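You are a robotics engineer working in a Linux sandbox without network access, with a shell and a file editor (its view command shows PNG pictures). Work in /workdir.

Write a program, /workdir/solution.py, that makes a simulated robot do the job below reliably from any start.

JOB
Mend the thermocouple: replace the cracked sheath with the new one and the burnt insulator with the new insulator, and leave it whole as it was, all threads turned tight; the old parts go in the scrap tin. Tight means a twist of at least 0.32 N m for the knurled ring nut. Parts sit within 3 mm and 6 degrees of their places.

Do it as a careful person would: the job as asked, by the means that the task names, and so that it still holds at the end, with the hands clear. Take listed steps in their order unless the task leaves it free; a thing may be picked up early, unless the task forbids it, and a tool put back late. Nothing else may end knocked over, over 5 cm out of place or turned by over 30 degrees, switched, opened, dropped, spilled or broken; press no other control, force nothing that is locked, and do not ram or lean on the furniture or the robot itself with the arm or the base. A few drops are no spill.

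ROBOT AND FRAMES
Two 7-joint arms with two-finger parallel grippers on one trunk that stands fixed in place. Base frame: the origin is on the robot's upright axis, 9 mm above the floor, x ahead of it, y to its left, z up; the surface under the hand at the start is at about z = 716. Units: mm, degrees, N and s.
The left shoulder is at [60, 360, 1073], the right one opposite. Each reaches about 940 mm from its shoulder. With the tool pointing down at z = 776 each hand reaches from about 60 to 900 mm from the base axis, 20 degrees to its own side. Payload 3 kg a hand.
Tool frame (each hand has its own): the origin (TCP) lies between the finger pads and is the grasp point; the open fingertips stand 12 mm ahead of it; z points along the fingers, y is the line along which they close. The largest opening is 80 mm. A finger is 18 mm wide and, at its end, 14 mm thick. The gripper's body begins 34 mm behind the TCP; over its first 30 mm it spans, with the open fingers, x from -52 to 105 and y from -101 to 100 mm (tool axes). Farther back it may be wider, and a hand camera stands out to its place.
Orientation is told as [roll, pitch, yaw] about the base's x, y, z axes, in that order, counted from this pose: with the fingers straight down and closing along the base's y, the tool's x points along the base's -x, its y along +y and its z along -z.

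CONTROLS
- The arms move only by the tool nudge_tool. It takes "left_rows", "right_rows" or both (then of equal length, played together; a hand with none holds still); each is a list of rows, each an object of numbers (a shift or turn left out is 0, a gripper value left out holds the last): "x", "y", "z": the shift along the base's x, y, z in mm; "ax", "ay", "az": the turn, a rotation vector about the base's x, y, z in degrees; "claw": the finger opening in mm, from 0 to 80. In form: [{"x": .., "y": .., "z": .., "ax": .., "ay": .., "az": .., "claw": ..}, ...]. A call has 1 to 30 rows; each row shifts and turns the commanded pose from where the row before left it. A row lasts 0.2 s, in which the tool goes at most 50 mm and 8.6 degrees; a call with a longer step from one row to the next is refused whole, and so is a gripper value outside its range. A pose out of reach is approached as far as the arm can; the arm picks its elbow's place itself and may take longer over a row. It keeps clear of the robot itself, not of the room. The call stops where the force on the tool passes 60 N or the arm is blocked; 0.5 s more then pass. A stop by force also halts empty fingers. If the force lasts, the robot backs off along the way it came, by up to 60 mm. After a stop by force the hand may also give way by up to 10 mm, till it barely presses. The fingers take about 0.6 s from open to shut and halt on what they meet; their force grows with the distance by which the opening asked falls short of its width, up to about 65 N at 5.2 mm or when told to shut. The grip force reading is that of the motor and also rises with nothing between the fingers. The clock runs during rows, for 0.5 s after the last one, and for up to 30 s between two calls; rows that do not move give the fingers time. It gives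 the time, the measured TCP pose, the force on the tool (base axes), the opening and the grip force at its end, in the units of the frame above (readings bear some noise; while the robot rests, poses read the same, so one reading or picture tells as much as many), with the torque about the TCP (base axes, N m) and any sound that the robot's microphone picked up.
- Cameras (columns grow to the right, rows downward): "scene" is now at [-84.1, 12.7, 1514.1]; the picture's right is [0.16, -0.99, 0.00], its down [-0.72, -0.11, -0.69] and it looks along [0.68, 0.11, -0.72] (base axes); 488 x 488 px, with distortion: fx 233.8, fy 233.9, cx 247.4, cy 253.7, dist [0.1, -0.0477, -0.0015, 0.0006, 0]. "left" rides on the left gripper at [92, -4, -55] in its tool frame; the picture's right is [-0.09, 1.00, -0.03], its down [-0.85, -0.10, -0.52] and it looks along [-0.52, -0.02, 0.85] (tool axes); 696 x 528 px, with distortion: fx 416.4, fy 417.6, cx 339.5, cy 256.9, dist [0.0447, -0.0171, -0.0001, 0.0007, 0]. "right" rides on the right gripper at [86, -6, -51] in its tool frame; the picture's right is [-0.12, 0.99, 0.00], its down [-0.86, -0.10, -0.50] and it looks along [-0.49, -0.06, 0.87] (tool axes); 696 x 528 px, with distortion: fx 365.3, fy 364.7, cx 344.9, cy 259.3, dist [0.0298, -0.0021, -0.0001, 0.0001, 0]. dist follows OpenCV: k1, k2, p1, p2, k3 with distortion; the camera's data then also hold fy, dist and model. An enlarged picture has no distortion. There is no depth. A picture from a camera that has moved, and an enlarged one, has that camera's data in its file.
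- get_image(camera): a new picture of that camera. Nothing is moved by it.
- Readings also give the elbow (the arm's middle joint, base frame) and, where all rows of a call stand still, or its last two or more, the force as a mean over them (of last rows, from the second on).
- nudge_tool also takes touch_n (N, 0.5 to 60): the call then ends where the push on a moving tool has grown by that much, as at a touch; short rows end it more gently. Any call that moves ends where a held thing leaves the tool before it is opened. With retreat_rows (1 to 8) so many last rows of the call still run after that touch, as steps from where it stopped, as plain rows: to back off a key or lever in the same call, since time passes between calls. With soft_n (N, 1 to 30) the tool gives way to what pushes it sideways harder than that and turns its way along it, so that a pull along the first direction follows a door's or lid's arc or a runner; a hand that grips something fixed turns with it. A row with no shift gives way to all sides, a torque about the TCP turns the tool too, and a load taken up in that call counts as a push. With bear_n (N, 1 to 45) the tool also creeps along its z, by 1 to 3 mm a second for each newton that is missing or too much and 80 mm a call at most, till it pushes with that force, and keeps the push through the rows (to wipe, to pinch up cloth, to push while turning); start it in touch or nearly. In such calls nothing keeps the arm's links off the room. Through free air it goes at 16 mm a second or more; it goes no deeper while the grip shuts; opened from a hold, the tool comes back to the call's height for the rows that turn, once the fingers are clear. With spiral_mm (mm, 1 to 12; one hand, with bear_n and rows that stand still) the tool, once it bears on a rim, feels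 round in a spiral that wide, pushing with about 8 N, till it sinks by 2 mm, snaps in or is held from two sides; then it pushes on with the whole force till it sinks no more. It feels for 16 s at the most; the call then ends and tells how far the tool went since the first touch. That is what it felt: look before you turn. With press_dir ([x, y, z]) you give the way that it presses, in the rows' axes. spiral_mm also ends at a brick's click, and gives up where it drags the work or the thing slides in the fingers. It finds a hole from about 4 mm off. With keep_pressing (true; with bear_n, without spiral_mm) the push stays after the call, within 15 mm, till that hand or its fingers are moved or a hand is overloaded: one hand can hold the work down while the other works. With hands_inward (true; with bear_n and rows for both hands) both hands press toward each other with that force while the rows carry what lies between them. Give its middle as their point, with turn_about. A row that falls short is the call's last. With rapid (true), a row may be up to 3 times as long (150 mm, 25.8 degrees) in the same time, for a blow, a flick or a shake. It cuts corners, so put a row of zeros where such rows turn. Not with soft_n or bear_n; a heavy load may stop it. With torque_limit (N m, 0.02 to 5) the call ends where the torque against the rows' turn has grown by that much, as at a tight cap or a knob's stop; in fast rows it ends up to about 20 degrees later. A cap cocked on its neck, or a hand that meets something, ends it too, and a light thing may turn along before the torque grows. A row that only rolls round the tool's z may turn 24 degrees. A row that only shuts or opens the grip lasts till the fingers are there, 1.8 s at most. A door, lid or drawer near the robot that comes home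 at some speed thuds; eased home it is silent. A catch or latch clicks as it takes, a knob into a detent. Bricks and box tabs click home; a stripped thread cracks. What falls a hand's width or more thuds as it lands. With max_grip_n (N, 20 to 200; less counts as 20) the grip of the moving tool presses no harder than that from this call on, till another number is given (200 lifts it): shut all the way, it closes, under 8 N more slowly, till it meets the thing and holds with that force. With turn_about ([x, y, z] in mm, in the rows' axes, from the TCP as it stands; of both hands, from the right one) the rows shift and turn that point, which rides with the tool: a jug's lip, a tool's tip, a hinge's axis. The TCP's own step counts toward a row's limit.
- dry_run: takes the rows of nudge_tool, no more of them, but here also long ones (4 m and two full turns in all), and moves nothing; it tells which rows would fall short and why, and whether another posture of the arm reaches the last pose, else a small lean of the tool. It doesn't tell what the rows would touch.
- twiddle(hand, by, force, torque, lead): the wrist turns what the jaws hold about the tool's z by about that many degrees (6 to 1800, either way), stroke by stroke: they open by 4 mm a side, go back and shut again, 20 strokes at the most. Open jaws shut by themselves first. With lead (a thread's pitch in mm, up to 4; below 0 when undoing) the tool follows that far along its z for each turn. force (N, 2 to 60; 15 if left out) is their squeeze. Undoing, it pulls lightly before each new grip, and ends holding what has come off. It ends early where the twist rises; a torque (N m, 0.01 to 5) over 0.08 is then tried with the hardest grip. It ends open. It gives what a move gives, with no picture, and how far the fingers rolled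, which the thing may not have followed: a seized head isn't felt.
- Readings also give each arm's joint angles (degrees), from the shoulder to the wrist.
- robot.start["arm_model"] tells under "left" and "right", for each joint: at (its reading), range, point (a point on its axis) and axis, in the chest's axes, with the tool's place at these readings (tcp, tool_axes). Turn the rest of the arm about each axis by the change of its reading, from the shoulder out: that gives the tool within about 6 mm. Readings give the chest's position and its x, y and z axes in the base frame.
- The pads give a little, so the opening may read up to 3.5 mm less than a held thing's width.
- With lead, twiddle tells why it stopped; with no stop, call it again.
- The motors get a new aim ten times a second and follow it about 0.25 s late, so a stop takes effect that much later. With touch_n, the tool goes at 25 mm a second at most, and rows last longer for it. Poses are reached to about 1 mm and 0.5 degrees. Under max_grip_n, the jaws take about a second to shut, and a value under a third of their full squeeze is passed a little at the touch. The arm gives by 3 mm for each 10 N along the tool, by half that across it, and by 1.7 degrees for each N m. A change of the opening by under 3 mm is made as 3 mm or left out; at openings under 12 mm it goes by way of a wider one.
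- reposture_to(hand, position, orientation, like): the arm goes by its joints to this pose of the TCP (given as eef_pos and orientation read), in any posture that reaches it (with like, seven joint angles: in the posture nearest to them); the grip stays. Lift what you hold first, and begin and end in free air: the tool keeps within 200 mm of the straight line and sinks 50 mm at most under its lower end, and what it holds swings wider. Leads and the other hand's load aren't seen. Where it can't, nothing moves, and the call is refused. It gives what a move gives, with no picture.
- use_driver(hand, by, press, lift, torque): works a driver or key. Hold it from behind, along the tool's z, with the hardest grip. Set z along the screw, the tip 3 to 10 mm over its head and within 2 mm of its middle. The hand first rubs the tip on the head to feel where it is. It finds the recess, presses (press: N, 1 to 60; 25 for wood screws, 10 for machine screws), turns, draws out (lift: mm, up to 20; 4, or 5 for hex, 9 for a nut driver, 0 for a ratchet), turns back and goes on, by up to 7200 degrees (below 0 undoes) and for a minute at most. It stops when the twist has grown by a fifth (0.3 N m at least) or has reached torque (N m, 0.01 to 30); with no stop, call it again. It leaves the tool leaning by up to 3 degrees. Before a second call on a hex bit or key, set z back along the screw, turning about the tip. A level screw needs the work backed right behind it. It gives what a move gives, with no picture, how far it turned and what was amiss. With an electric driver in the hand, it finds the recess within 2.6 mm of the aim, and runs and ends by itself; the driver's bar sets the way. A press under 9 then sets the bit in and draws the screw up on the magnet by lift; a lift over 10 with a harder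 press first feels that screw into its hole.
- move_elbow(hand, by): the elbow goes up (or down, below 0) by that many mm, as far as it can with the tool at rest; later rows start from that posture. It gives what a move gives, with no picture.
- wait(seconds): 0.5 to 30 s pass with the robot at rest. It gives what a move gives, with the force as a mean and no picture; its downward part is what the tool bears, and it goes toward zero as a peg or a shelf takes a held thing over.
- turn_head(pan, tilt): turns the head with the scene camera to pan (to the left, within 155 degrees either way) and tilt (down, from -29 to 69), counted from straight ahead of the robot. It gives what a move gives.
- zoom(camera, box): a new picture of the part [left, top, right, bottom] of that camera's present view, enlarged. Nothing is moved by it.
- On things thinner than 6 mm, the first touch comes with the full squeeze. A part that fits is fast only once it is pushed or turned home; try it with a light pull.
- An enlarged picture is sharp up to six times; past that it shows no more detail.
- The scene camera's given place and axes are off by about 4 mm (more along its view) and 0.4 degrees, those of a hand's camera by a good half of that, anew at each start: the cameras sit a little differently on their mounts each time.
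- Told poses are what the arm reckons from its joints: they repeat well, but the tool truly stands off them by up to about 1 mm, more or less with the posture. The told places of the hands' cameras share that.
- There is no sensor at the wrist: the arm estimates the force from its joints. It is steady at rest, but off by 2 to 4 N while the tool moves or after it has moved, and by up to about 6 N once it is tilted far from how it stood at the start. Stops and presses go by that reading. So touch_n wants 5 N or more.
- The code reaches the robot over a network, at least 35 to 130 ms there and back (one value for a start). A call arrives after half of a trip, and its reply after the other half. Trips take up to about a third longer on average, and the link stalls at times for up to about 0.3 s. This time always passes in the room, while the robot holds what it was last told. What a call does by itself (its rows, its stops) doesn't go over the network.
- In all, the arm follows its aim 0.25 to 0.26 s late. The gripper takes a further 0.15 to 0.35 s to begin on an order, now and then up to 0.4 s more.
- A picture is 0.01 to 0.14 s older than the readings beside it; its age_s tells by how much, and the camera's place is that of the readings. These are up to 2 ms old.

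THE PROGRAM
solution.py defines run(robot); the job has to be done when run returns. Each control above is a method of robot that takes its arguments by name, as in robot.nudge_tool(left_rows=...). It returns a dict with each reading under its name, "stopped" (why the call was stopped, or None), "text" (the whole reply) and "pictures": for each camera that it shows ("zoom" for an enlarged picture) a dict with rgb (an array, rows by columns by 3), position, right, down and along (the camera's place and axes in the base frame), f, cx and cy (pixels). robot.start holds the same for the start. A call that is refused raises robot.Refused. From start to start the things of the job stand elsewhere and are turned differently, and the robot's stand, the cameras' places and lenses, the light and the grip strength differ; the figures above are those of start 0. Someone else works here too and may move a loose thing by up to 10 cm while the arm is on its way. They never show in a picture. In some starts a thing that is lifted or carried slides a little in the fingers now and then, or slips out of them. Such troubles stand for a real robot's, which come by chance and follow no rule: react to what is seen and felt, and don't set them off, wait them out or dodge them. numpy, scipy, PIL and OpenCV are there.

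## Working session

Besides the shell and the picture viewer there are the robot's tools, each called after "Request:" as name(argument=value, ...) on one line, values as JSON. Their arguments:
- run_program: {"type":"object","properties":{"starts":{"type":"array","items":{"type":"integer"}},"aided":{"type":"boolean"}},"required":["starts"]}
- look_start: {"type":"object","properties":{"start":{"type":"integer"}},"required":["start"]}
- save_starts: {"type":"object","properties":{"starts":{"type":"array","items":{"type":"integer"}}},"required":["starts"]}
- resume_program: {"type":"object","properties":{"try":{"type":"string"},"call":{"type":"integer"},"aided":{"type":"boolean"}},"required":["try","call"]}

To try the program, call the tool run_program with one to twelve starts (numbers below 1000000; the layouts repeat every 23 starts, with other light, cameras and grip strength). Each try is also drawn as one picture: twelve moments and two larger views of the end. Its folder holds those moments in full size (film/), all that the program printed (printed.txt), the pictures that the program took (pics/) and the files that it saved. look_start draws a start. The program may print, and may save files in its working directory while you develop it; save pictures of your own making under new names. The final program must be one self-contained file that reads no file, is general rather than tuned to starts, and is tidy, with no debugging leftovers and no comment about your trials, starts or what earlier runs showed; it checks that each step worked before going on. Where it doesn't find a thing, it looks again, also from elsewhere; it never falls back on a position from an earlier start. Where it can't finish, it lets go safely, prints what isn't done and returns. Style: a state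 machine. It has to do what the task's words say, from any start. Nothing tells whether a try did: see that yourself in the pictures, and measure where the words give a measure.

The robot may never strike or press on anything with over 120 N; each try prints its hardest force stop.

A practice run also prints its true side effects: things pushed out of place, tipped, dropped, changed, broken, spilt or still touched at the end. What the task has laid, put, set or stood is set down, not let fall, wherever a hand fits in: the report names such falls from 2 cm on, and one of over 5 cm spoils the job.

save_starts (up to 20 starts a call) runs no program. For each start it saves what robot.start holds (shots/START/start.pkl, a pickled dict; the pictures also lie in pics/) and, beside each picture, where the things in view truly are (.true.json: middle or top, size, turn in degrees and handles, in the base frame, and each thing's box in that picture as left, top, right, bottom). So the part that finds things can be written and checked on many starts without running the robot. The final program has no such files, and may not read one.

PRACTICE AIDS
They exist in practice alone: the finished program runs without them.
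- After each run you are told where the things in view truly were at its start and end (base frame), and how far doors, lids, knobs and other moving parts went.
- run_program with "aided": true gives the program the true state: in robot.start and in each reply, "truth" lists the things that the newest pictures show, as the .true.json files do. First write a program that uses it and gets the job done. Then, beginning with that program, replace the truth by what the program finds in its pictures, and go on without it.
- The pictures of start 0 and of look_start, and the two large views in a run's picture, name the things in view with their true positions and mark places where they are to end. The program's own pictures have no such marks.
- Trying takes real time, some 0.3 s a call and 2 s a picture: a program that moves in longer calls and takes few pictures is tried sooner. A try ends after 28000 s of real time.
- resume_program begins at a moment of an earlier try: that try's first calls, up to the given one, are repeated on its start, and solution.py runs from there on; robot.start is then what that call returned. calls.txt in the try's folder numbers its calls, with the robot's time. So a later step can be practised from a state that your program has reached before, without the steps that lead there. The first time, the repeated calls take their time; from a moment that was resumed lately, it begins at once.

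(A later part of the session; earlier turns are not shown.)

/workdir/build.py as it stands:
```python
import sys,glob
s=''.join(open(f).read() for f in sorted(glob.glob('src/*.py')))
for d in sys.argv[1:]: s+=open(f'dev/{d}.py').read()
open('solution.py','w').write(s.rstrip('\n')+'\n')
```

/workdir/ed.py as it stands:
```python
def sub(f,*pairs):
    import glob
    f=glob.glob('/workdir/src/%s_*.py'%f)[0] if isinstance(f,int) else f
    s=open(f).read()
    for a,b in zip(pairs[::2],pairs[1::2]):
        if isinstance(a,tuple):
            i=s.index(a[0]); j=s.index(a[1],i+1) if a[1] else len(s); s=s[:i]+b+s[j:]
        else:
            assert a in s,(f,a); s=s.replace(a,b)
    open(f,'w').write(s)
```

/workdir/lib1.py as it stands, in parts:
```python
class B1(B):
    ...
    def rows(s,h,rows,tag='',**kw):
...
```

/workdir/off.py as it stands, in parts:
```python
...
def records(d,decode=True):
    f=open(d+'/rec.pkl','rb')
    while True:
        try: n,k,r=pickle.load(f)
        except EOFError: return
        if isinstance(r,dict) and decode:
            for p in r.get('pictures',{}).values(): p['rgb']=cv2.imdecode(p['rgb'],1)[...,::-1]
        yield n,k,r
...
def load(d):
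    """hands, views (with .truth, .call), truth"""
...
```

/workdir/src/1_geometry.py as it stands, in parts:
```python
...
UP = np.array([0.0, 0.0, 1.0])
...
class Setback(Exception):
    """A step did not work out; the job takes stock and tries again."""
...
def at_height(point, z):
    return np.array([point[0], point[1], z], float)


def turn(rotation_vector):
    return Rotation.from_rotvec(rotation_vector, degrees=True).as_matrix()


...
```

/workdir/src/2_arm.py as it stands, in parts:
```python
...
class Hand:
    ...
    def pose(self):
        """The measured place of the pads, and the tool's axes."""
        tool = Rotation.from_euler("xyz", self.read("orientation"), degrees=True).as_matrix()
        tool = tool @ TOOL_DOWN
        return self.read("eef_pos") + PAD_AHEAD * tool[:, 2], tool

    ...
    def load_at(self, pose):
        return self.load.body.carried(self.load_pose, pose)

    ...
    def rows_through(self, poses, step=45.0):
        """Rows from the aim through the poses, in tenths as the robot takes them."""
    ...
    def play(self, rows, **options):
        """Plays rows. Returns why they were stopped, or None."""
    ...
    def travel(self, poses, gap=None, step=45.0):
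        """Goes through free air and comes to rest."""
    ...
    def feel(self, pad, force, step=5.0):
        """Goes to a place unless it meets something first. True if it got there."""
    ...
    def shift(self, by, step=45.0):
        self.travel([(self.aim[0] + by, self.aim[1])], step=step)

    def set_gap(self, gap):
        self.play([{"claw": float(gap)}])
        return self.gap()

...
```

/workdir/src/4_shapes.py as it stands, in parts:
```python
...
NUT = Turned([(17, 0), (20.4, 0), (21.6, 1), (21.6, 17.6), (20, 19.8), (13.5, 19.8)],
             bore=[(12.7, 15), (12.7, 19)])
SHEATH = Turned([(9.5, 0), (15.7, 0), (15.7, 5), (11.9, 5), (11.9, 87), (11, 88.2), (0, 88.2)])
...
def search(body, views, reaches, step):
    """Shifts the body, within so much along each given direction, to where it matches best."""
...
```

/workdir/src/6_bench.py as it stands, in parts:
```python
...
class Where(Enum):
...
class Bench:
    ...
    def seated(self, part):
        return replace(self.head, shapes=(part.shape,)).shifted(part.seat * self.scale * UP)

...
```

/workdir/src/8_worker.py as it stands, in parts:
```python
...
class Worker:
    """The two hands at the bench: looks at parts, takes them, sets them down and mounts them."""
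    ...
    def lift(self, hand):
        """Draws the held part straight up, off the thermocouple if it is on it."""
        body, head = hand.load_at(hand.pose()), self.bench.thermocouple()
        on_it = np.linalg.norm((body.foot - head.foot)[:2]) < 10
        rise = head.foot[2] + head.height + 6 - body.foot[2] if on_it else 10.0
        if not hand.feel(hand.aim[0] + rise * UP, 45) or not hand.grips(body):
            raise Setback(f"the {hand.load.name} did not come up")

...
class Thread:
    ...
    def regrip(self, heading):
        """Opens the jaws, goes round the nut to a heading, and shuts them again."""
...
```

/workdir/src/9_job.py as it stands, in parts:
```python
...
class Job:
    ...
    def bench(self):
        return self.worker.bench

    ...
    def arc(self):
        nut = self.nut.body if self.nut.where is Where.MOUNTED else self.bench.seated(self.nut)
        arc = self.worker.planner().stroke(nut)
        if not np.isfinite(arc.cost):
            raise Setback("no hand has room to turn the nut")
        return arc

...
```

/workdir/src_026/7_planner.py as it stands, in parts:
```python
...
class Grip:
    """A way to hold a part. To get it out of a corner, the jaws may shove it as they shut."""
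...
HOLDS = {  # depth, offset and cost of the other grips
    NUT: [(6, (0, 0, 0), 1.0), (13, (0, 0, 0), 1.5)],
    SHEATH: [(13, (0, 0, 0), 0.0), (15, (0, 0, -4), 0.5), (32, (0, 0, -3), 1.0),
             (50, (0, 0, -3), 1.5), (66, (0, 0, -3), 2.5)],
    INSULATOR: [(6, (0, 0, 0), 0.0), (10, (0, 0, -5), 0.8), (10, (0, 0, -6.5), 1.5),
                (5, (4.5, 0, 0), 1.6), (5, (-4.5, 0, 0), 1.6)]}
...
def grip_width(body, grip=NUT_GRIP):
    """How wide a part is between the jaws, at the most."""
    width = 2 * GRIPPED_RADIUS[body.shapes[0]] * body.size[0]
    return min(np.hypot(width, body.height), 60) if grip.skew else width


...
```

```bash
cd /workdir && ./sb 037; for r in 312 403; do echo == $r; ./py - <<EOF
from off import *
c=-1
for n,k,r in records('/workdir/runs/037_start$r',False):
    if not isinstance(r,dict): continue
    c+=1
    s=r.get('stopped')
    if s and ('60' in s or 'force' in s) and 'touch' not in s and 'torque' not in s: print(c,n,str(k)[:200],s[:400])
EOF
done
```

```text
--- runs/037_start312
#361 threading on the new insulator and those above it: the sound insulator has moved
#706 END DONE {'RESTACK': 1} cpu 73
--- runs/037_start400
#672 END DONE {} cpu 68
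--- runs/037_start401
#661 END DONE {} cpu 58
--- runs/037_start402
#289 threading on the new insulator and those above it: the new insulator has moved
#561 END DONE {'RESTACK': 1} cpu 64
--- runs/037_start403
#566 END DONE {} cpu 48
--- runs/037_start404
#677 END DONE {} cpu 67
--- runs/037_start405
#577 END DONE {} cpu 59
--- runs/037_start406
#526 END DONE {} cpu 59
--- runs/037_start407
#433 END DONE {} cpu 58
--- runs/037_start408
#593 END DONE {} cpu 54
== 312
259 nudge_tool {'left_rows': [{'x': 0.0, 'y': 0.0, 'z': -1.4, 'ax': 0.0, 'ay': 0.0, 'az': 0.0}, {'x': 0.0, 'y': 0.0, 'z': -1.4, 'ax': 0.0, 'ay': 0.0, 'az': 0.0}, {'x': 0.0, 'y': 0.0, 'z': -1.4, 'ax': 0.0, 'ay': 0.0, stopped in row 11 (left hand): the force on the tool changed by as much as was asked; the commanded pose now lies on the row's line, as far along as the tool got
278 nudge_tool {'right_rows': [{'x': -0.0, 'y': -0.0, 'z': -1.4, 'ax': 0.0, 'ay': 0.0, 'az': 0.0}, {'x': -0.0, 'y': -0.0, 'z': -1.4, 'ax': 0.0, 'ay': 0.0, 'az': 0.0}, {'x': -0.0, 'y': -0.0, 'z': -1.4, 'ax': 0.0, 'ay stopped in row 13 (right hand): the force on the tool changed by as much as was asked; the commanded pose now lies on the row's line, as far along as the tool got
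297 nudge_tool {'left_rows': [{'x': -0.0, 'y': 0.0, 'z': -1.5, 'ax': 0.0, 'ay': 0.0, 'az': 0.0}, {'x': -0.0, 'y': 0.0, 'z': -1.5, 'ax': 0.0, 'ay': 0.0, 'az': 0.0}, {'x': -0.0, 'y': 0.0, 'z': -1.5, 'ax': 0.0, 'ay': 0 stopped in row 10 (left hand): the force on the tool changed by as much as was asked; the commanded pose now lies on the row's line, as far along as the tool got
308 nudge_tool {'left_rows': [{'x': 0.0, 'y': -0.0, 'z': -1.5, 'ax': 0.0, 'ay': 0.0, 'az': 0.0}, {'x': 0.0, 'y': -0.0, 'z': -1.5, 'ax': 0.0, 'ay': 0.0, 'az': 0.0}, {'x': 0.0, 'y': -0.0, 'z': -1.5, 'ax': 0.0, 'ay': 0 stopped in row 11 (left hand): the force on the tool changed by as much as was asked; the commanded pose now lies on the row's line, as far along as the tool got
325 nudge_tool {'right_rows': [{'x': -0.0, 'y': -0.0, 'z': -1.4, 'ax': 0.0, 'ay': 0.0, 'az': 0.0}, {'x': -0.0, 'y': -0.0, 'z': -1.4, 'ax': 0.0, 'ay': 0.0, 'az': 0.0}, {'x': -0.0, 'y': -0.0, 'z': -1.4, 'ax': 0.0, 'ay stopped in row 12 (right hand): the force on the tool changed by as much as was asked; the commanded pose now lies on the row's line, as far along as the tool got
427 nudge_tool {'left_rows': [{'x': 0.0, 'y': 0.0, 'z': -2.0, 'ax': 0.0, 'ay': 0.0, 'az': 0.0}, {'x': 0.0, 'y': 0.0, 'z': -2.0, 'ax': 0.0, 'ay': 0.0, 'az': 0.0}, {'x': 0.0, 'y': 0.0, 'z': -2.0, 'ax': 0.0, 'ay': 0.0, stopped in row 13 (left hand): the force on the tool changed by as much as was asked; the commanded pose now lies on the row's line, as far along as the tool got
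449 nudge_tool {'left_rows': [{'x': 0.0, 'y': 0.0, 'z': -1.9, 'ax': 0.0, 'ay': 0.0, 'az': 0.0}, {'x': 0.0, 'y': 0.0, 'z': -1.9, 'ax': 0.0, 'ay': 0.0, 'az': 0.0}, {'x': 0.0, 'y': 0.0, 'z': -1.9, 'ax': 0.0, 'ay': 0.0, stopped in row 14 (left hand): the force on the tool changed by as much as was asked; the commanded pose now lies on the row's line, as far along as the tool got
471 nudge_tool {'left_rows': [{'x': 0.0, 'y': 0.0, 'z': -2.0, 'ax': 0.0, 'ay': 0.0, 'az': 0.0}, {'x': 0.0, 'y': 0.0, 'z': -2.0, 'ax': 0.0, 'ay': 0.0, 'az': 0.0}, {'x': 0.0, 'y': 0.0, 'z': -2.0, 'ax': 0.0, 'ay': 0.0, stopped in row 5 (left hand): the force on the tool passed its limit at 60 N (the readings are from after the stop); the commanded pose is now the measured one
== 403
260 nudge_tool {'right_rows': [{'x': -0.0, 'y': 0.0, 'z': -1.5, 'ax': 0.0, 'ay': 0.0, 'az': 0.0}, {'x': -0.0, 'y': 0.0, 'z': -1.5, 'ax': 0.0, 'ay': 0.0, 'az': 0.0}, {'x': -0.0, 'y': 0.0, 'z': -1.5, 'ax': 0.0, 'ay':  stopped in row 9 (right hand): the force on the tool changed by as much as was asked; the commanded pose now lies on the row's line, as far along as the tool got
274 nudge_tool {'right_rows': [{'x': 0.0, 'y': 0.0, 'z': -1.5, 'ax': 0.0, 'ay': 0.0, 'az': 0.0}, {'x': 0.0, 'y': 0.0, 'z': -1.5, 'ax': 0.0, 'ay': 0.0, 'az': 0.0}, {'x': 0.0, 'y': 0.0, 'z': -1.5, 'ax': 0.0, 'ay': 0.0 stopped in row 11 (right hand): the force on the tool changed by as much as was asked; the commanded pose now lies on the row's line, as far along as the tool got
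293 nudge_tool {'right_rows': [{'x': -0.0, 'y': -0.0, 'z': -1.5, 'ax': 0.0, 'ay': 0.0, 'az': 0.0}, {'x': -0.0, 'y': -0.0, 'z': -1.5, 'ax': 0.0, 'ay': 0.0, 'az': 0.0}, {'x': -0.0, 'y': -0.0, 'z': -1.5, 'ax': 0.0, 'ay stopped in row 10 (right hand): the force on the tool changed by as much as was asked; the commanded pose now lies on the row's line, as far along as the tool got
317 nudge_tool {'left_rows': [{'x': 0.0, 'y': 0.0, 'z': -1.9, 'ax': 0.0, 'ay': 0.0, 'az': 0.0}, {'x': 0.0, 'y': 0.0, 'z': -1.9, 'ax': 0.0, 'ay': 0.0, 'az': 0.0}, {'x': 0.0, 'y': 0.0, 'z': -1.9, 'ax': 0.0, 'ay': 0.0, stopped in row 14 (left hand): the force on the tool changed by as much as was asked; the commanded pose now lies on the row's line, as far along as the tool got
338 nudge_tool {'left_rows': [{'x': 0.0, 'y': 0.0, 'z': -2.0, 'ax': 0.0, 'ay': 0.0, 'az': 0.0}, {'x': 0.0, 'y': 0.0, 'z': -2.0, 'ax': 0.0, 'ay': 0.0, 'az': 0.0}, {'x': 0.0, 'y': 0.0, 'z': -2.0, 'ax': 0.0, 'ay': 0.0, stopped in row 13 (left hand): the force on the tool changed by as much as was asked; the commanded pose now lies on the row's line, as far along as the tool got
364 nudge_tool {'right_rows': [{'x': 0.0, 'y': 0.0, 'z': -2.0, 'ax': 0.0, 'ay': 0.0, 'az': 0.0}, {'x': 0.0, 'y': 0.0, 'z': -2.0, 'ax': 0.0, 'ay': 0.0, 'az': 0.0}, {'x': 0.0, 'y': 0.0, 'z': -2.0, 'ax': 0.0, 'ay': 0.0 stopped in row 5 (right hand): the force on the tool changed by as much as was asked; the commanded pose now lies on the row's line, as far along as the tool got
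365 nudge_tool {'right_rows': [{'x': -0.5, 'y': 0.2, 'z': -0.0, 'ax': 0.0, 'ay': -0.0, 'az': -7.2}, {'x': -0.5, 'y': 0.3, 'z': -0.0, 'ax': -0.0, 'ay': -0.0, 'az': -7.2}, {'x': -0.4, 'y': 0.3, 'z': -0.1, 'ax': 0.0, ' stopped in row 8 (right hand): the force on the tool passed its limit at 60 N (the readings are from after the stop); the commanded pose is now the measured one
```

```bash
cd /workdir && ./lg 037_start312 455 480 260; ./py show.py 037_start312 466 475; echo; ./lg 037_start403 350 380 260; ./py show.py 037_start403 359 370
```

```text
 #456 sight_loose(left, <ring nut LOOSE>, h15/l50.0) B([683.1 -66.4 727.3]) m[0.68, 0.68, 10.93]
 #456 next_leg((B([791.1 110 775.3])), (Grip(lean=50, depth=5.5, offset=(0.0, 0.0, 0.0), cost=0.0, skew=0.0, sweep=0.0)), (left)) -> Leg(2.3 left (50, 5.5, (0.0, 0.0, 0.0)) S(0.1 [683 -66 742] h15/l50.0 q[38 59 2 82 -86 39 -55]) -> S(2.2 [791 110 789] h0/l50.0
 #461 take(<ring nut HELD>) gap 42.2 F[-1.4 -2.6 -3.8] T[0.23, -0.42, 0.14] err[0.2 0.5 -0.6] q[49 60 -13 82 -74 31 -57] wrist 80 m[0.71, 10.97]
 #465 sight_load(left) in tool: top [5.3 -0.2 -2.8] axis lean 49.7 y -0.1 m[0.72, 0.69, 0.69]
 #467 sight_tip(left) -> [1.8 0 0 ] m[0.62]
 #471 thread_on(left) -> 7.17 gap 42.6 F[-9.7 -0.5 -0.8] T[0.47, 0.04, 0.1] err[1.7 0.2 0 ] q[6 55 18 84 94 10 56] m[0.72, 0.69, 0.69, 0.62]
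== TIGHTEN #471 t=919 cpu=66
 #472 stroke(-100.00, 8.00) -> (-55.45, None) [792.4 110.1 781.9] gap 42.4 F[1.6 -1.8 1.3] T[0.26, -0.01, -0.34] err[0.4 -0.7 -0.4] q[5 69 7 56 47 68 64]
 #477 stroke(-100.00, 8.00) -> (-55.11, None) [791.8 110.1 781.7] gap 42.2 F[-0.5 -2.6 6 ] T[0.47, -0.21, -0.39] err[-0.9 0.4 0.8] q[4 68 9 57 46 66 63]
466 nudge_tool l 2 rows sum [ -0.8   0.6 -16.9   0.1   0.1   0. ] claw [] {}
     t912 [788.5, 112.5, 897.2] [-0.1, 49.6, 134.8] F[1.3, -1.8, -1.8] T[0.16, -0.13, 0.02] gap 42.2 
467 zoom {'camera': 'left', 'box': [258, 313, 512, 506]}
468 nudge_tool l 2 rows sum [  1.7   0.  -17.2   0.    0.    0. ] claw [] {}
     t913 [790.1, 112.4, 880.1] [-0.1, 49.6, 134.8] F[0.1, -1.8, -1.5] T[0.19, -0.22, 0.01] gap 42.2 
469 nudge_tool l 14 rows sum [  0.   0. -67.   0.   0.   0.] claw [] {'touch_n': 10}
     t916 [790.1, 112.6, 813.3] [-0.1, 49.6, 134.8] F[2.3, 1.0, -0.1] T[0.09, 0.05, -0.13] gap 42.2 
470 nudge_tool l 5 rows sum [-1.7  0.  -8.   0.   0.   0. ] claw [] {'touch_n': 10}
     t918 [789.0, 112.4, 805.1] [0.0, 49.6, 134.8] F[0.9, -2.6, -1.6] T[0.3, -0.16, 0.12] gap 42.2 
471 nudge_tool l 9 rows sum [  0.   0. -18.   0.   0.   0.] claw [] {'touch_n': 7}
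     t919 [790.1, 112.7, 799.0] [-0.2, 49.8, 134.8] F[-9.7, -0.5, -0.8] T[0.47, 0.04, 0.1] gap 42.6 stopped in row 5 (left hand): the force on the tool passed its limit a
472 nudge_tool l 8 rows sum [  4.    2.8  -0.2   0.    0.  -55.1] claw [] {'torque_limit': 0.65}
     t922 [792.8, 114.6, 798.4] [0.2, 49.6, 79.6] F[1.6, -1.8, 1.3] T[0.26, -0.01, -0.34] gap 42.4 
473 nudge_tool l 1 rows sum [0 0 0 0 0 0] claw [53.01892593341953] {}
     t923 [793.8, 114.9, 798.3] [-0.2, 49.5, 79.5] F[2.8, -0.5, 2.0] T[0.23, -0.11, -0.39] gap 53.4 
474 nudge_tool l 1 rows sum [0 0 0 0 0 0] claw [] {}
     t924 [793.8, 114.7, 798.5] [-0.2, 49.5, 79.5] F[2.8, -0.6, 2.0] T[0.23, -0.11, -0.39] gap 53.4 
475 nudge_tool l 8 rows sum [-3.3 -2.7 -0.2 -0.5  0.  55.3] claw [] {}
     t926 [789.9, 112.4, 798.9] [-0.1, 50.4, 135.0] F[2.3, -3.8, -0.7] T[0.24, -0.17, 0.0] gap 53.4 

 #352 take(<ring nut HELD>) gap 44.8 F[-1 0.6 -1.9] T[-0.28, -0.12, 0.07] err[0.1 0 0.6] q[31 55 16 92 -97 50 -48] wrist 86 m[0.76, 10.96]
 #357 sight_load(right) in tool: top [4.1 1.3 -2.7] axis lean 50.2 y 0.1 m[0.75, 0.73, 0.73]
 #359 sight_tip(right) -> [1 0.9 0 ] m[0.77]
 #364 thread_on(right) -> 6.07 gap 44.8 F[2.3 4.3 -3.8] T[-0.08, 0.02, -0.12] err[1.2 0.6 0 ] q[4 68 12 57 41 71 60] m[0.75, 0.73, 0.73, 0.77]
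== TIGHTEN #364 t=710 cpu=41
 #365 stroke(45.00, 8.00) -> (-42.09, stopped in row 8 (right hand): the force on the tool passed its limit at 60 N (the reading) [763.5 -85.9 785.7] gap 44.8 F[-1.7 2.8 -0.9] T[-0.29, 0.06, -0.24] err[0 0 0] q[2 52 20 89 72 26 60]
 #370 stroke(80.00, 2.00) -> (-29.60, None) [762.9 -86.2 785.6] gap 44.4 F[-5.9 2.6 0.3] T[-0.48, -0.14, -0.21] err[-0.7 -0.5 0 ] q[2 55 16 84 60 39 62]
 #374 stroke(45.00, 8.00) -> (-64.60, None) [762.9 -86.4 785.4] gap 44.1 F[-2.8 -0.4 -0.3] T[0.06, -0.36, -0.11] err[-0.2 -0.7 -0.3] q[-0 56 31 86 103 3 41]
 #378 stroke(45.00, 8.00) -> (-64.70, None) [762.9 -86.7 785.2] gap 43.8 F[-2.7 0.2 -0.3] T[-0.28, 0.0, 0.0] err[-0.3 -0.7 0.5] q[-3 58 35 85 102 0 39]
359 zoom {'camera': 'right', 'box': [272, 318, 549, 528]}
360 nudge_tool r 2 rows sum [  1.1   0.8 -18.    0.    0.    0. ] claw [] {}
     t703 [763.4, -90.0, 887.8] [0.3, 50.2, -69.3] F[-1.1, 0.7, 1.4] T[-0.33, -0.17, -0.22] gap 44.8 
361 nudge_tool r 2 rows sum [ 0.1  0.7 -0.4  0.   0.   0. ] claw [] {}
     t704 [763.4, -88.7, 887.0] [0.3, 50.2, -69.3] F[-0.6, 0.9, 1.1] T[-0.34, -0.16, -0.27] gap 44.8 
362 nudge_tool r 14 rows sum [  0.    0.  -69.1   0.    0.    0. ] claw [] {'touch_n': 10}
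     t707 [763.4, -88.6, 817.6] [0.3, 50.2, -69.3] F[-1.3, 1.3, 1.0] T[-0.21, -0.05, -0.34] gap 44.8 
363 nudge_tool r 5 rows sum [-1.2 -1.5 -8.   0.   0.   0. ] claw [] {'touch_n': 10}
     t709 [762.3, -90.0, 810.4] [0.3, 50.2, -69.3] F[-1.6, 2.9, -0.5] T[-0.27, -0.11, -0.31] gap 44.8 
364 nudge_tool r 9 rows sum [  0.   0. -18.   0.   0.   0.] claw [] {'touch_n': 7}
     t710 [763.6, -89.6, 802.0] [0.7, 50.1, -69.5] F[2.3, 4.3, -3.8] T[-0.08, 0.02, -0.12] gap 44.8 stopped in row 5 (right hand): the force on the tool changed by as muc
365 nudge_tool r 9 rows sum [ -2.9   3.7  -0.2   0.    0.  -65. ] claw [] {'torque_limit': 0.65}
     t712 [761.6, -89.3, 804.5] [0.6, 50.3, -112.1] F[-1.7, 2.8, -0.9] T[-0.29, 0.06, -0.24] gap 44.8 stopped in row 8 (right hand): the force on the tool passed its limit 
366 nudge_tool r 1 rows sum [0 0 0 0 0 0] claw [54.48138462796257] {}
     t714 [761.7, -89.7, 804.6] [0.6, 50.2, -112.1] F[-2.1, 2.3, 0.5] T[-0.21, 0.01, -0.24] gap 54.6 
367 nudge_tool r 1 rows sum [0 0 0 0 0 0] claw [] {}
     t714 [761.6, -89.7, 804.5] [0.6, 50.2, -112.1] F[-2.2, 2.3, 0.6] T[-0.22, 0.01, -0.24] gap 54.6 
368 nudge_tool r 7 rows sum [ 2.8  1.2 -1.7 -0.2  0.4 42.6] claw [] {}
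     t716 [764.3, -89.4, 802.1] [0.2, 50.0, -69.8] F[-1.8, 4.8, 0.3] T[-0.35, -0.09, -0.06] gap 54.6 
369 nudge_tool r 1 rows sum [0 0 0 0 0 0] claw [0.0] {}
     t718 [763.6, -89.3, 802.7] [0.1, 50.1, -69.4] F[-8.0, 1.0, 2.2] T[-0.38, -0.31, -0.13] gap 44.4 
370 nudge_tool r 16 rows sum [ -1.4  -0.5  -0.1   0.    0.  -30. ] claw [] {'torque_limit': 0.65}
     t722 [762.3, -89.5, 802.7] [0.4, 50.0, -99.6] F[-5.9, 2.6, 0.3] T[-0.48, -0.14, -0.21] gap 44.4 
```

```bash
cd /workdir && cat > t_engage.py <<'EOF'
import glob,re,sys,numpy as np
np.set_printoptions(precision=1,suppress=True,linewidth=200,sign=' ')
V=lambda s:np.array(s.split(),float)
R=[]
for f in sorted(glob.glob('runs/0[23]*/log.txt')):
    if int(f[5:8])<int(sys.argv[1]): continue
    st=None;undo=[];tight=[];d={}
    for l in open(f):
        if l.startswith('=='): st=l.split()[1]
        m=re.search(r' stroke\(-?\d.*\) \[([^\]]*)\] gap',l)
        if m: (undo if st=='UNDO_NUT' else tight).append(V(m.group(1)))
        m=re.search(r' stroke\(B\(\[([^\]]*)\].*Leg\(\S+ (\w+)',l)
        if m: d[st]=m.group(2); d['known']=V(m.group(1))
        if st=='FIT_NUT':
            m=re.search(r'sight_tip.*-> \[([^\]]*)\]',l)
            if m: d['tip']=V(m.group(1))
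            m=re.search(r'thread_on.*F\[([^\]]*)\].*err\[([^\]]*)\]',l)
            if m: d['err']=V(m.group(2)); d['F']=V(m.group(1))
            m=re.search(r'sight_load.*top \[([^\]]*)\]',l)
            if m: d['top']=V(m.group(1))
    if 'err' in d and len(tight)>12 and undo:
        u=np.mean(undo[-8:],0)-d['known']; t=np.mean(tight[4:12],0)-d['known']
        print(f[5:-8].ljust(13),d['UNDO_NUT'][0],d['FIT_NUT'][0],'undo',u[:2],'tight',t[:2],'tip',d['tip'][:2],'err',d['err'][:2],'F',d['F'][:2],'top',d['top'])
        R.append([u[:2],t[:2],d['tip'][:2],d['err'][:2]])
R=np.array(R); print('rms',np.sqrt((R**2).sum(2).mean(0)).round(2).tolist())
A=np.column_stack([R[:,0].ravel(),R[:,2].ravel()]); y=R[:,3].ravel(); c=np.linalg.lstsq(A,y,rcond=None)[0]; print(c.round(2).tolist(),y.std(),(y-A@c).std())
EOF
python t_engage.py 21
```

```text
021_start11   l l undo [ 0.1  0.2] tight [ 0.1  0.2] tip [ 0.7 -1.3] err [ 0.6 -0.3] F [ 0.  -0.4] top [ 4.7  0.5 -3.6]
021_start19   r r undo [ 0.3 -0.1] tight [ 0.3 -0.2] tip [ 0.   1.2] err [ 1.   0.8] F [ 2.1  4. ] top [ 4.8  0.  -3. ]
021_start45   r r undo [-0.2  0.3] tight [-0.2  0.1] tip [-0.2  0.5] err [-1.  -0.5] F [ 0.6 -2.9] top [ 6.2 -0.5 -2. ]
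021_start48   l l undo [-0.1 -0.1] tight [-0.1 -0.2] tip [ 1.9  0.1] err [-0.6 -1.3] F [ 1.1 -4. ] top [ 5.  -0.1 -3.9]
021_start50   r r undo [ 0.  -0.7] tight [ 0.2 -0.8] tip [ 0.9  1. ] err [ 0.7  0.1] F [-1.   2.6] top [ 4.5  0.5 -4.2]
021_start53   r r undo [-0.5  0. ] tight [-0.5  0.1] tip [ 0.1 -0.2] err [-1.3 -0.5] F [-2.3 -2.1] top [ 4.7 -1.2 -2.7]
021_start59   l l undo [-0.  -0.1] tight [-0.2 -0. ] tip [ 0.4  1. ] err [ 1.3 -0.2] F [ 5.1  1.5] top [ 4.2 -0.7 -4.6]
021_start61   l l undo [ 0.   0.4] tight [ 0.   0.3] tip [-0.1  2. ] err [-1.   0.3] F [-5.1 -0.2] top [ 4.6  0.6 -3.1]
021_start63   l l undo [ 0.2  0.4] tight [ 0.2  0.4] tip [ 0.9 -0.5] err [ 0.1  0.4] F [-1.9  2.5] top [ 3.4  0.4 -4.8]
021_start65   r r undo [ 0.1 -0.1] tight [ 0.  -0.1] tip [ 0.9 -1.4] err [-0.2 -0.8] F [-0.2 -4.6] top [ 5.2 -0.2 -4. ]
024_start108  l l undo [-0.1 -0.5] tight [-0.1 -0.5] tip [ 0.7  1.5] err [ 0.6 -0.2] F [ 2.   0.4] top [ 3.9 -0.7 -3.3]
024_start110  l l undo [ 0.1 -0.3] tight [ 0.1 -0.3] tip [ 1.7  0.7] err [ 0.9 -0.8] F [ 1.  -0.7] top [ 4.6 -0.2  0.6]
024_start111  r r undo [-0.2 -0.4] tight [-0.2 -0.4] tip [ 0.3 -1. ] err [-1.1 -0.8] F [ 1.3  1.4] top [ 4.2 -0.6 -3.6]
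024_start112  l l undo [ 0.8  0.4] tight [ 0.4  0.9] tip [-0.8  1.3] err [ 0.1 -0.5] F [-1.4 -0.5] top [ 3.6 -0.5 -5. ]
024_start113  r r undo [ 0.1 -0.5] tight [ 0.  -0.4] tip [ 2.  -0.1] err [ 1.  -0.3] F [ 0.3 -0.8] top [ 3.7  0.3 -3.5]
024_start118  l l undo [ 0.2 -0. ] tight [ 0. -0.] tip [ 1.4 -1.2] err [-0.2 -1. ] F [ 2.5 -2. ] top [ 3.1  0.3 -4. ]
024_start120  l l undo [-0.4 -0.2] tight [-0.4 -0. ] tip [-2.5 -0.3] err [-0.8  0.3] F [-1.  -1.4] top [ 4.4  0.9 -2.3]
024_start127  r r undo [-0.  -0.2] tight [-0.  -0.3] tip [ 1.7  1.1] err [ 0.8  0.1] F [-1.9 -0.1] top [ 5.   0.8 -3.7]
024_start141  l l undo [-0.3 -0.1] tight [-0.2 -0.1] tip [ 0.9  0.5] err [-0.3 -0.8] F [ 0.3 -0.2] top [ 3.5  0.4 -4. ]
024_start95   l l undo [-0.2  0.5] tight [-0.2  0.5] tip [-0.  -2.8] err [ 0.4 -0.1] F [-1.  -2.3] top [ 3.7  0.2 -3. ]
025_start110  l l undo [ 0.9 -0.1] tight [ 0.9 -0.2] tip [ 0.8  1.8] err [ 0.3  2. ] F [-2.7  2.5] top [ 4.6 -0.3 -2.9]
025_start200  l l undo [ 0.3 -0.2] tight [ 0.3 -0.2] tip [-0.1 -3.3] err [-0.3 -2.7] F [-0.5 -1.6] top [ 3.8 -0.2 -4.2]
025_start201  l l undo [-0.1  0.1] tight [-0.1  0.1] tip [ 1.7 -0.7] err [ 0.9 -0.1] F [ 0.6 -1.5] top [ 4.5  0.7 -2.4]
025_start202  l l undo [-0.   0.1] tight [-0.2 -0. ] tip [ 0.2 -0.8] err [-0.1 -0.6] F [-3.1 -0.1] top [ 4.4  0.2 -3.7]
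025_start203  r r undo [ 0.   0.4] tight [-0.   0.3] tip [-1.6  0.1] err [ 0.1  0.5] F [ 1.5  2.9] top [ 3.9 -0.8 -4.2]
025_start204  l l undo [ 0.2 -0.1] tight [ 0.1 -0. ] tip [-0.2 -0.2] err [-0.5 -0.2] F [ 1.6  0.7] top [ 5.2  0.5 -2.8]
025_start205  r r undo [ 0.   0.2] tight [-0.   0.2] tip [ 1.3  0.7] err [ 0.2  0.3] F [-1.3  0.3] top [ 5.  -0.3 -2. ]
025_start206  r r undo [ 0.1  0.2] tight [ 0.1  0.2] tip [-0.8  1.7] err [-0.8  1.1] F [ 0.3  6. ] top [ 2.7 -0.5 -4.6]
025_start207  l l undo [ 0.2 -0.2] tight [ 0.2 -0.2] tip [ 1.  0.] err [-0.3 -0.9] F [ 0.5 -3.1] top [ 3.5  0.2 -3.5]
025_start208  r r undo [ 0.2  0.5] tight [ 0.2  0.2] tip [-0.6  1.2] err [-0.7  1.5] F [-0.2  0.8] top [ 2.6 -1.  -5.2]
037_start312  l l undo [ 0.6  0.5] tight [ 0.6  0.4] tip [ 1.8  0. ] err [ 1.7  0.2] F [-9.7 -0.5] top [ 5.3 -0.2 -2.8]
037_start400  l l undo [ 0.1 -0. ] tight [-0.1 -0.1] tip [-1.6 -2.3] err [-1.  -1.4] F [ 1.8 -0.2] top [ 1.3 -0.1 -3.1]
037_start401  r r undo [-0.5  0.6] tight [-0.4  0.5] tip [-1.1 -1.1] err [-0.5  0.1] F [-1.6  0.3] top [ 4.6 -0.  -2.8]
037_start402  l l undo [-0.1  0.2] tight [-0.1  0.2] tip [ 0.3 -0.8] err [ 0.2 -0.2] F [-0.3  3.9] top [ 2.8  0.  -3.7]
037_start403  r r undo [-0.1  0. ] tight [-0.2  0.4] tip [ 1.   0.9] err [ 1.2  0.6] F [ 2.3  4.3] top [ 4.1  1.3 -2.7]
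037_start404  l l undo [ 1.   1.2] tight [ 1.1  1.3] tip [ 1.2  0.8] err [ 1.6  3. ] F [ 3.1 -0.6] top [ 4.3 -0.4 -3.9]
037_start405  r r undo [ 0.3  0.3] tight [ 0.3  0.3] tip [ 1.  -0.7] err [ 0.1  0.1] F [ 1.   0.5] top [ 3.3 -0.8 -5.8]
037_start406  l l undo [ 0.2  0.1] tight [ 0.2  0.2] tip [-0.6  0.6] err [-1.   1.9] F [-0.4  2.3] top [ 3.9 -1.  -3.3]
037_start407  l l undo [-0.   0.1] tight [ 0.   0.1] tip [-0.7 -1.2] err [ 0.  -0.5] F [-0.4  1.3] top [ 3.8 -0.2 -4.3]
037_start408  l l undo [-0.1 -0.2] tight [ 0.  -0.1] tip [-1.1 -4. ] err [ 1.2  1.5] F [ 1.5  3.6] top [ 3.2  0.2 -4. ]
rms [0.48, 0.5, 1.76, 1.29]
[0.96, 0.28] 0.9132052069496758 0.7581131350044524
```

```bash
cd /workdir; cat > mkp2.py <<'EOF'
import sys
open('solution.py','w').write('''
def run(robot):
    def go(rows, **o):
        r = robot.nudge_tool(left_rows=rows, **o)
        print(rows[0], len(rows), r['left_eef_pos'], r['left_orientation'], 'F', r['left_wrist_force'], r['left_finger_gap'], (r.get('stopped') or '')[:90])
    dx, dy, step = %s
    go([{'x': dx / 5, 'y': dy / 5, 'z': -1.6}] * 5, touch_n=30)
    go([{'z': -step}] * int(16 / step), touch_n=7)
''' % sys.argv[1])
EOF
python mkp2.py "-3.5, 0, 2"
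```

```text
(no output)
```

Request:
resume_program(try="037_start312", call=469)

```text
start 312: the program ran to its end; ended at 920 s after 2 calls; force stops 1, the hardest at 66 N; side effects: probe nut is still touched; picture: runs/038_start312/film.png
truly, at the start (base frame, mm): insulator middle [751.0, 233.0, 740.0], turned 13.0 degrees; sheath middle [679.0, 360.0, 786.0], turned -172.0 degrees; knurled ring nut middle [791.0, 111.0, 785.0], turned -76.0 degrees; cracked sheath middle [791.0, 111.0, 829.0], turned -76.0 degrees; scrap tin top [834.0, -98.0, 732.0], turned -112.0 degrees
truly, at the end (base frame, mm): insulator middle [792.0, 111.0, 796.0], turned 44.0 degrees; sheath middle [791.0, 111.0, 829.0], turned 103.0 degrees; knurled ring nut middle [791.0, 111.0, 791.0], turned 122.0 degrees; cracked sheath middle [815.0, -114.0, 745.0], turned 59.0 degrees; scrap tin top [834.0, -98.0, 732.0], turned -112.0 degrees; scrap tin middle [834.0, -98.0, 743.0], turned -112.0 degrees; peg board middle [732.0, 371.0, 743.0], turned -76.0 degrees; leaflet middle [1115.0, 60.0, 857.0], turned -77.0 degrees
{'x': -0.7, 'y': 0.0, 'z': -1.6} 5 [787.2, 112.8, 805.6] [-0.1, 49.6, 134.8] F [2.2, -1.6, -1.6] 42.2 
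{'z': -2} 8 [788.8, 113.2, 798.6] [-1.5, 50.4, 134.1] F [-1.4, -2.6, -0.3] 42.6 stopped in row 6 (left hand): the force on the tool passed its limit at 66 N (the readings
```

```bash
cd /workdir && python mkp2.py "-0.6, 0.5, 2"
```

```text
(no output)
```

Request:
resume_program(try="037_start312", call=469)

```text
start 312: the program ran to its end; ended at 920 s after 2 calls; force stops 0; side effects: probe nut is still touched; picture: runs/039_start312/film.png
truly, at the start (base frame, mm): insulator middle [751.0, 233.0, 740.0], turned 13.0 degrees; sheath middle [679.0, 360.0, 786.0], turned -172.0 degrees; knurled ring nut middle [791.0, 111.0, 785.0], turned -76.0 degrees; cracked sheath middle [791.0, 111.0, 829.0], turned -76.0 degrees; scrap tin top [834.0, -98.0, 732.0], turned -112.0 degrees
truly, at the end (base frame, mm): sheath middle [791.0, 111.0, 829.0], turned 98.0 degrees; knurled ring nut middle [791.0, 111.0, 791.0], turned 120.0 degrees; cracked sheath middle [815.0, -114.0, 745.0], turned 59.0 degrees; burnt insulator middle [840.0, -71.0, 743.0], turned -16.0 degrees; scrap tin top [834.0, -98.0, 732.0], turned -112.0 degrees; scrap tin middle [834.0, -98.0, 743.0], turned -112.0 degrees; peg board middle [732.0, 371.0, 743.0], turned -76.0 degrees; leaflet middle [1115.0, 60.0, 857.0], turned -77.0 degrees
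{'x': -0.12, 'y': 0.1, 'z': -1.6} 5 [789.5, 113.2, 805.2] [0.0, 49.6, 134.8] F [0.3, -1.5, -0.2] 42.2 
{'z': -2} 8 [790.2, 112.0, 796.8] [-0.1, 49.7, 134.8] F [-0.2, -2.1, -0.9] 42.2 stopped in row 6 (left hand): the force on the tool changed by as much as was asked; the c
```

```bash
cd /workdir && python mkp2.py "-1.7, 0, 1"
```

```text
(no output)
```

Request:
resume_program(try="037_start312", call=469)

```text
start 312: the program ran to its end; ended at 920 s after 2 calls; force stops 0; side effects: probe nut is still touched; picture: runs/040_start312/film.png
truly, at the start (base frame, mm): insulator middle [751.0, 233.0, 740.0], turned 13.0 degrees; sheath middle [679.0, 360.0, 786.0], turned -172.0 degrees; knurled ring nut middle [791.0, 111.0, 785.0], turned -76.0 degrees; cracked sheath middle [791.0, 111.0, 829.0], turned -76.0 degrees; scrap tin top [834.0, -98.0, 732.0], turned -112.0 degrees
truly, at the end (base frame, mm): sheath middle [791.0, 111.0, 829.0], turned 99.0 degrees; knurled ring nut middle [791.0, 111.0, 792.0], turned 120.0 degrees; cracked sheath middle [815.0, -114.0, 745.0], turned 59.0 degrees; burnt insulator middle [840.0, -71.0, 743.0], turned -16.0 degrees; scrap tin top [834.0, -98.0, 732.0], turned -112.0 degrees; scrap tin middle [834.0, -98.0, 743.0], turned -112.0 degrees; peg board middle [732.0, 371.0, 743.0], turned -76.0 degrees; leaflet middle [1115.0, 60.0, 857.0], turned -77.0 degrees
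{'x': -0.33999999999999997, 'y': 0.0, 'z': -1.6} 5 [788.9, 112.5, 805.2] [0.0, 49.6, 134.8] F [0.9, -2.6, -1.6] 42.2 
{'z': -1} 16 [789.8, 112.0, 797.7] [-0.1, 49.7, 134.8] F [2.9, -5.3, 0.1] 42.2 stopped in row 9 (left hand): the force on the tool changed by as much as was asked; the c
```

```bash
cd /workdir && sed -i 's/np.mean(undo\[-8:\],0)/np.mean(undo[-1:],0)/' t_engage.py && cat >> t_engage.py <<'EOF'
print('undo-tight rms',np.sqrt(((R[:,0]-R[:,1])**2).sum(1).mean()))
res=R[:,3]-R[:,0]-0.3*(R[:,2]-R[:,0]); print('worst before',np.sort(np.linalg.norm(R[:,3],axis=1))[-6:],'after',np.sort(np.linalg.norm(res,axis=1))[-6:])
EOF
python t_engage.py 21 | tail -4
```

```text
rms [0.47, 0.5, 1.76, 1.29]
[0.94, 0.29] 0.9132052069496758 0.7646061366737527
undo-tight rms 0.250616427534195
worst before [ 1.7  1.9  2.   2.1  2.7  3.4] after [ 1.4  1.6  1.8  1.8  2.   3.3]
```

```bash
cd /workdir && python - <<'EOF'
from ed import sub
sub(8,'hand.feel(at_height(hand.aim[0], pad[2] - 4), 7, step=2)','hand.feel(at_height(hand.aim[0], pad[2] - 4), 7, step=1)')
sub(9,'''                thread.regrip(thread.first)
            self.worker.lift(arc.hand)
''','''                thread.regrip(thread.first)
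            felt_at = at_height(thread.foot, self.bench.floor)
            self.bench.head = replace(self.bench.head, foot=felt_at)
            self.worker.lift(arc.hand)
''')
sub(7,'''    grips = [Grip(lean, depth, offset, cost + abs(lean - best_lean) / 50)
             for lean in LEANS for depth, offset, cost in HOLDS[shape]]
''','''    straight = 6 if shape is SHEATH else 0  # a sheath may cling to pads that lie flat along it
    grips = [Grip(lean, depth, offset, cost + abs(lean - best_lean) / 50)
             for lean in (straight, *LEANS) for depth, offset, cost in HOLDS[shape]]
''')
sub(7,'LEANS = (0, -15, 15,','LEANS = (-15, 15,')
EOF
grep -n "LEANS" src/*.py
cat > dev/hang.py <<'EOF'

_done = set()
def _askew(self, hand, rise, tilt):
    part = hand.load; _done.add(part.name); body = hand.load_at(hand.pose()); seat = self.bench.seated(part)
    hand.feel(hand.aim[0] + (seat.foot[2] + rise - body.foot[2]) * UP, 30)
    pad, tool = hand.aim; pivot = seat.foot + (rise + (15 if part.shape is SHEATH else 17)) * UP; spin = turn(tilt * tool[:, 1])
    hand.play(hand.rows_through([(pivot + spin @ (pad - pivot), spin @ tool)], 2), touch_n=8)
    hand.set_gap(grip_width(body) + 14); hand.load = None; hand.travel([]); hand.shift(20 * UP); part.where = Where.LOST
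    raise Setback('TEST left askew ' + part.name)
_lift = Worker.lift
def _l(self, hand):
    if hand.load.name in ('ring nut', 'cracked sheath') and hand.load.name not in _done: _askew(self, hand, *((45, 14) if hand.load.shape is NUT else (25, 7)))
    return _lift(self, hand)
Worker.lift = _l
_rel = Worker.release
def _r(self, hand):
    if hand.load.name == 'new sheath' and hand.load.name not in _done and np.linalg.norm((hand.aim[0] - self.bench.head.foot)[:2]) < 12: _askew(self, hand, 16, 7)
    return _rel(self, hand)
Worker.release = _r
EOF
python build.py hang rec keep log
```

```text
src/7_planner.py:59:LEANS = (-15, 15, 22, 30, 42, 52, 60, 72, 82, 92, 105, 120, 135, 150, 180, -50, -70, -90, -110)
src/7_planner.py:67:             for lean in (straight, *LEANS) for depth, offset, cost in HOLDS[shape]]
```

Request:
run_program(starts=[312,400,403,407], aided=true)

```text
start 312: the program ran to its end; ended at 1463 s after 746 calls; force stops 0; side effects: none; picture: runs/041_start312/film.png
truly, at the start (base frame, mm): insulator middle [751.0, 233.0, 740.0], turned 13.0 degrees; sheath middle [679.0, 360.0, 786.0], turned -172.0 degrees; knurled ring nut middle [791.0, 111.0, 785.0], turned -76.0 degrees; cracked sheath middle [791.0, 111.0, 829.0], turned -76.0 degrees; scrap tin top [834.0, -98.0, 732.0], turned -112.0 degrees
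truly, at the end (base frame, mm): sheath middle [792.0, 111.0, 829.0], turned 149.0 degrees; knurled ring nut middle [791.0, 111.0, 785.0], turned -113.0 degrees; cracked sheath middle [834.0, -80.0, 745.0], turned 68.0 degrees; burnt insulator middle [821.0, -124.0, 743.0], turned 94.0 degrees; scrap tin top [834.0, -98.0, 732.0], turned -112.0 degrees
DONE 3

start 400: the program ran to its end; ended at 1448 s after 782 calls; force stops 0; side effects: none; picture: runs/041_start400/film.png
truly, at the start (base frame, mm): insulator middle [832.0, 186.0, 733.0], turned -54.0 degrees; sheath middle [647.0, 190.0, 765.0], turned 87.0 degrees; knurled ring nut middle [766.0, 7.0, 777.0], turned -90.0 degrees; cracked sheath middle [766.0, 7.0, 820.0], turned -90.0 degrees; scrap tin top [671.0, -180.0, 726.0], turned -35.0 degrees; scrap tin middle [671.0, -180.0, 739.0], turned -35.0 degrees; peg board middle [702.0, 300.0, 737.0], turned -124.0 degrees
truly, at the end (base frame, mm): sheath middle [767.0, 6.0, 820.0], turned -16.0 degrees; knurled ring nut middle [766.0, 7.0, 777.0], turned -81.0 degrees; cracked sheath middle [689.0, -195.0, 739.0], turned 59.0 degrees; burnt insulator middle [641.0, -146.0, 737.0], turned -74.0 degrees; scrap tin top [671.0, -180.0, 726.0], turned -35.0 degrees
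DONE 3

start 403: the program ran to its end; ended at 1102 s after 552 calls; force stops 0; side effects: none; picture: runs/041_start403/film.png
truly, at the start (base frame, mm): insulator middle [824.0, 246.0, 755.0], turned -16.0 degrees; sheath middle [857.0, 77.0, 775.0], turned -177.0 degrees; knurled ring nut middle [763.0, -87.0, 788.0], turned -90.0 degrees; cracked sheath middle [763.0, -87.0, 833.0], turned -90.0 degrees; scrap tin top [798.0, -362.0, 733.0], turned -81.0 degrees; scrap tin middle [798.0, -362.0, 746.0], turned -81.0 degrees; peg board middle [728.0, 270.0, 745.0], turned -50.0 degrees
truly, at the end (base frame, mm): insulator middle [824.0, 246.0, 755.0], turned -16.0 degrees; sheath middle [857.0, 77.0, 775.0], turned -177.0 degrees; knurled ring nut middle [623.0, 77.0, 739.0], turned -28.0 degrees; cracked sheath middle [765.0, -87.0, 833.0], turned -84.0 degrees; scrap tin top [798.0, -362.0, 733.0], turned -81.0 degrees
GIVE_UP 10

start 407: the program ran to its end; ended at 1091 s after 513 calls; force stops 0; side effects: none; picture: runs/041_start407/film.png
truly, at the start (base frame, mm): insulator middle [536.0, 390.0, 739.0], turned 72.0 degrees; sheath middle [722.0, 239.0, 774.0], turned -153.0 degrees; knurled ring nut middle [735.0, 138.0, 787.0], turned -80.0 degrees; cracked sheath middle [735.0, 138.0, 832.0], turned -80.0 degrees; scrap tin top [698.0, -68.0, 731.0], turned -116.0 degrees; peg board middle [654.0, 428.0, 743.0], turned -105.0 degrees; scrap tin middle [698.0, -68.0, 743.0], turned -116.0 degrees
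truly, at the end (base frame, mm): sheath middle [735.0, 138.0, 832.0], turned -60.0 degrees; knurled ring nut middle [735.0, 138.0, 787.0], turned -39.0 degrees; cracked sheath middle [702.0, -50.0, 745.0], turned 151.0 degrees; burnt insulator middle [677.0, -113.0, 743.0], turned 58.0 degrees; scrap tin top [698.0, -68.0, 731.0], turned -116.0 degrees
DONE 3
```

```bash
cd /workdir && ./sb 041; grep -h "sight_seat" runs/041_*/log.txt | cut -c1-170
```

```text
--- runs/041_start312
#253 taking the ring nut off: TEST left askew ring nut
#314 putting the cracked sheath into the tin: TEST left askew cracked sheath
#498 putting on the new sheath: TEST left askew new sheath
#743 END DONE {'UNDO_NUT': 1, 'SCRAP_SHEATH': 1, 'FIT_SHEATH': 1} cpu 78
--- runs/041_start400
#257 taking the ring nut off: TEST left askew ring nut
#302 putting the cracked sheath into the tin: TEST left askew cracked sheath
#478 putting on the new sheath: TEST left askew new sheath
#779 END DONE {'UNDO_NUT': 1, 'SCRAP_SHEATH': 1, 'FIT_SHEATH': 1} cpu 84
--- runs/041_start403
#277 taking the ring nut off: TEST left askew ring nut
#324 putting the cracked sheath into the tin: TEST left askew cracked sheath
#388 finding the burnt insulator: no insulator is clearly the burnt one
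#410 finding the burnt insulator: no insulator is clearly the burnt one
#431 finding the burnt insulator: no insulator is clearly the burnt one
#453 finding the burnt insulator: no insulator is clearly the burnt one
#475 finding the burnt insulator: no insulator is clearly the burnt one
#499 finding the burnt insulator: no insulator is clearly the burnt one
#522 finding the burnt insulator: no insulator is clearly the burnt one
#545 finding the burnt insulator: no insulator is clearly the burnt one
#545 END GIVE_UP {'UNDO_NUT': 1, 'SCRAP_SHEATH': 1, 'READ_STACK': 8} cpu 87
--- runs/041_start407
#152 taking the ring nut off: TEST left askew ring nut
#196 putting the cracked sheath into the tin: TEST left askew cracked sheath
#341 putting on the new sheath: TEST left askew new sheath
#510 END DONE {'UNDO_NUT': 1, 'SCRAP_SHEATH': 1, 'FIT_SHEATH': 1} cpu 75
  #263 sight_seat(left, <ring nut MOUNTED>, h-180/l-15.0) -> 5.97  m['0.52', '10.67', '0.52', '10.67'] 0.4s
  #326 sight_seat(left, <cracked sheath MOUNTED>, h-180/l-15.0) -> -0.39  m['0.61', '10.84', '0.61', '10.84'] 0.5s
  #438 sight_seat(left, <new insulator MOUNTED>, h0/l42.0) -> 0.17  m['0.58', '10.38'] 0.3s
  #459 sight_seat(left, <sound insulator MOUNTED>, h0/l42.0) -> 0.41  m['0.51', '10.43'] 0.3s
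  #481 sight_seat(left, <sound insulator MOUNTED>, h0/l30.0) -> 0.54  m['0.63', '10.27'] 0.3s
  #508 sight_seat(left, <new sheath MOUNTED>, h-180/l-15.0) -> 0.56  m['0.58', '10.31', '0.58', '10.31'] 0.4s
  #721 sight_seat(left, <ring nut MOUNTED>, h-180/l-15.0) -> -0.41  m['0.47', '10.72', '0.47', '10.72'] 0.3s
  #267 sight_seat(left, <ring nut MOUNTED>, h-180/l-15.0) -> 5.52  m['0.49', '10.67', '0.49', '10.67'] 0.4s
  #313 sight_seat(left, <cracked sheath MOUNTED>, h-180/l-15.0) -> -0.40  m['0.63', '10.73', '0.63', '10.73'] 0.4s
  #418 sight_seat(left, <new insulator MOUNTED>, h30/l30.0) -> -1.05  m['0.56', '10.49'] 0.3s
  #439 sight_seat(left, <sound insulator MOUNTED>, h30/l30.0) -> -0.04  m['0.53', '10.48'] 0.3s
  #462 sight_seat(left, <sound insulator MOUNTED>, h30/l30.0) -> 0.08  m['0.59', '10.53'] 0.4s
  #489 sight_seat(left, <new sheath MOUNTED>, h-180/l-15.0) -> -2.39  m['0.50', '10.49', '0.50', '10.49'] 0.3s
  #757 sight_seat(left, <ring nut MOUNTED>, h-180/l-15.0) -> -0.02  m['0.48', '10.74', '0.48', '10.74'] 0.3s
  #286 sight_seat(right, <ring nut MOUNTED>, h-180/l-15.0) -> 6.28  m['0.49', '10.65', '0.49', '10.65'] 0.4s
  #335 sight_seat(right, <cracked sheath MOUNTED>, h-180/l-15.0) -> inf  m['0.35', '0.40'] 0.9s
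  #337 sight_seat(right, <cracked sheath MOUNTED>, h110/l-15.0) -> inf  m['0.39', '0.32'] 0.8s
  #396 sight_seat(right, <cracked sheath MOUNTED>, h-180/l-15.0) -> 1.19  m['0.60', '10.67', '0.60', '10.67'] 0.4s
  #161 sight_seat(left, <ring nut MOUNTED>, h-180/l-15.0) -> 4.54  m['0.56', '10.68', '0.56', '10.68'] 0.4s
  #207 sight_seat(left, <cracked sheath MOUNTED>, h-180/l-15.0) -> -1.16  m['0.61', '10.79', '0.61', '10.79'] 0.4s
  #304 sight_seat(left, <new insulator MOUNTED>, h15/l30.0) -> 0.57  m['0.53', '10.12'] 0.4s
  #325 sight_seat(left, <sound insulator MOUNTED>, h30/l0.0) -> 0.66  m['0.54', '10.16'] 0.4s
  #351 sight_seat(left, <new sheath MOUNTED>, h-180/l-15.0) -> 0.73  m['0.51', '10.56', '0.51', '10.56'] 0.4s
  #488 sight_seat(left, <ring nut MOUNTED>, h-180/l-15.0) -> -0.74  m['0.55', '10.75', '0.55', '10.75'] 0.3s
```

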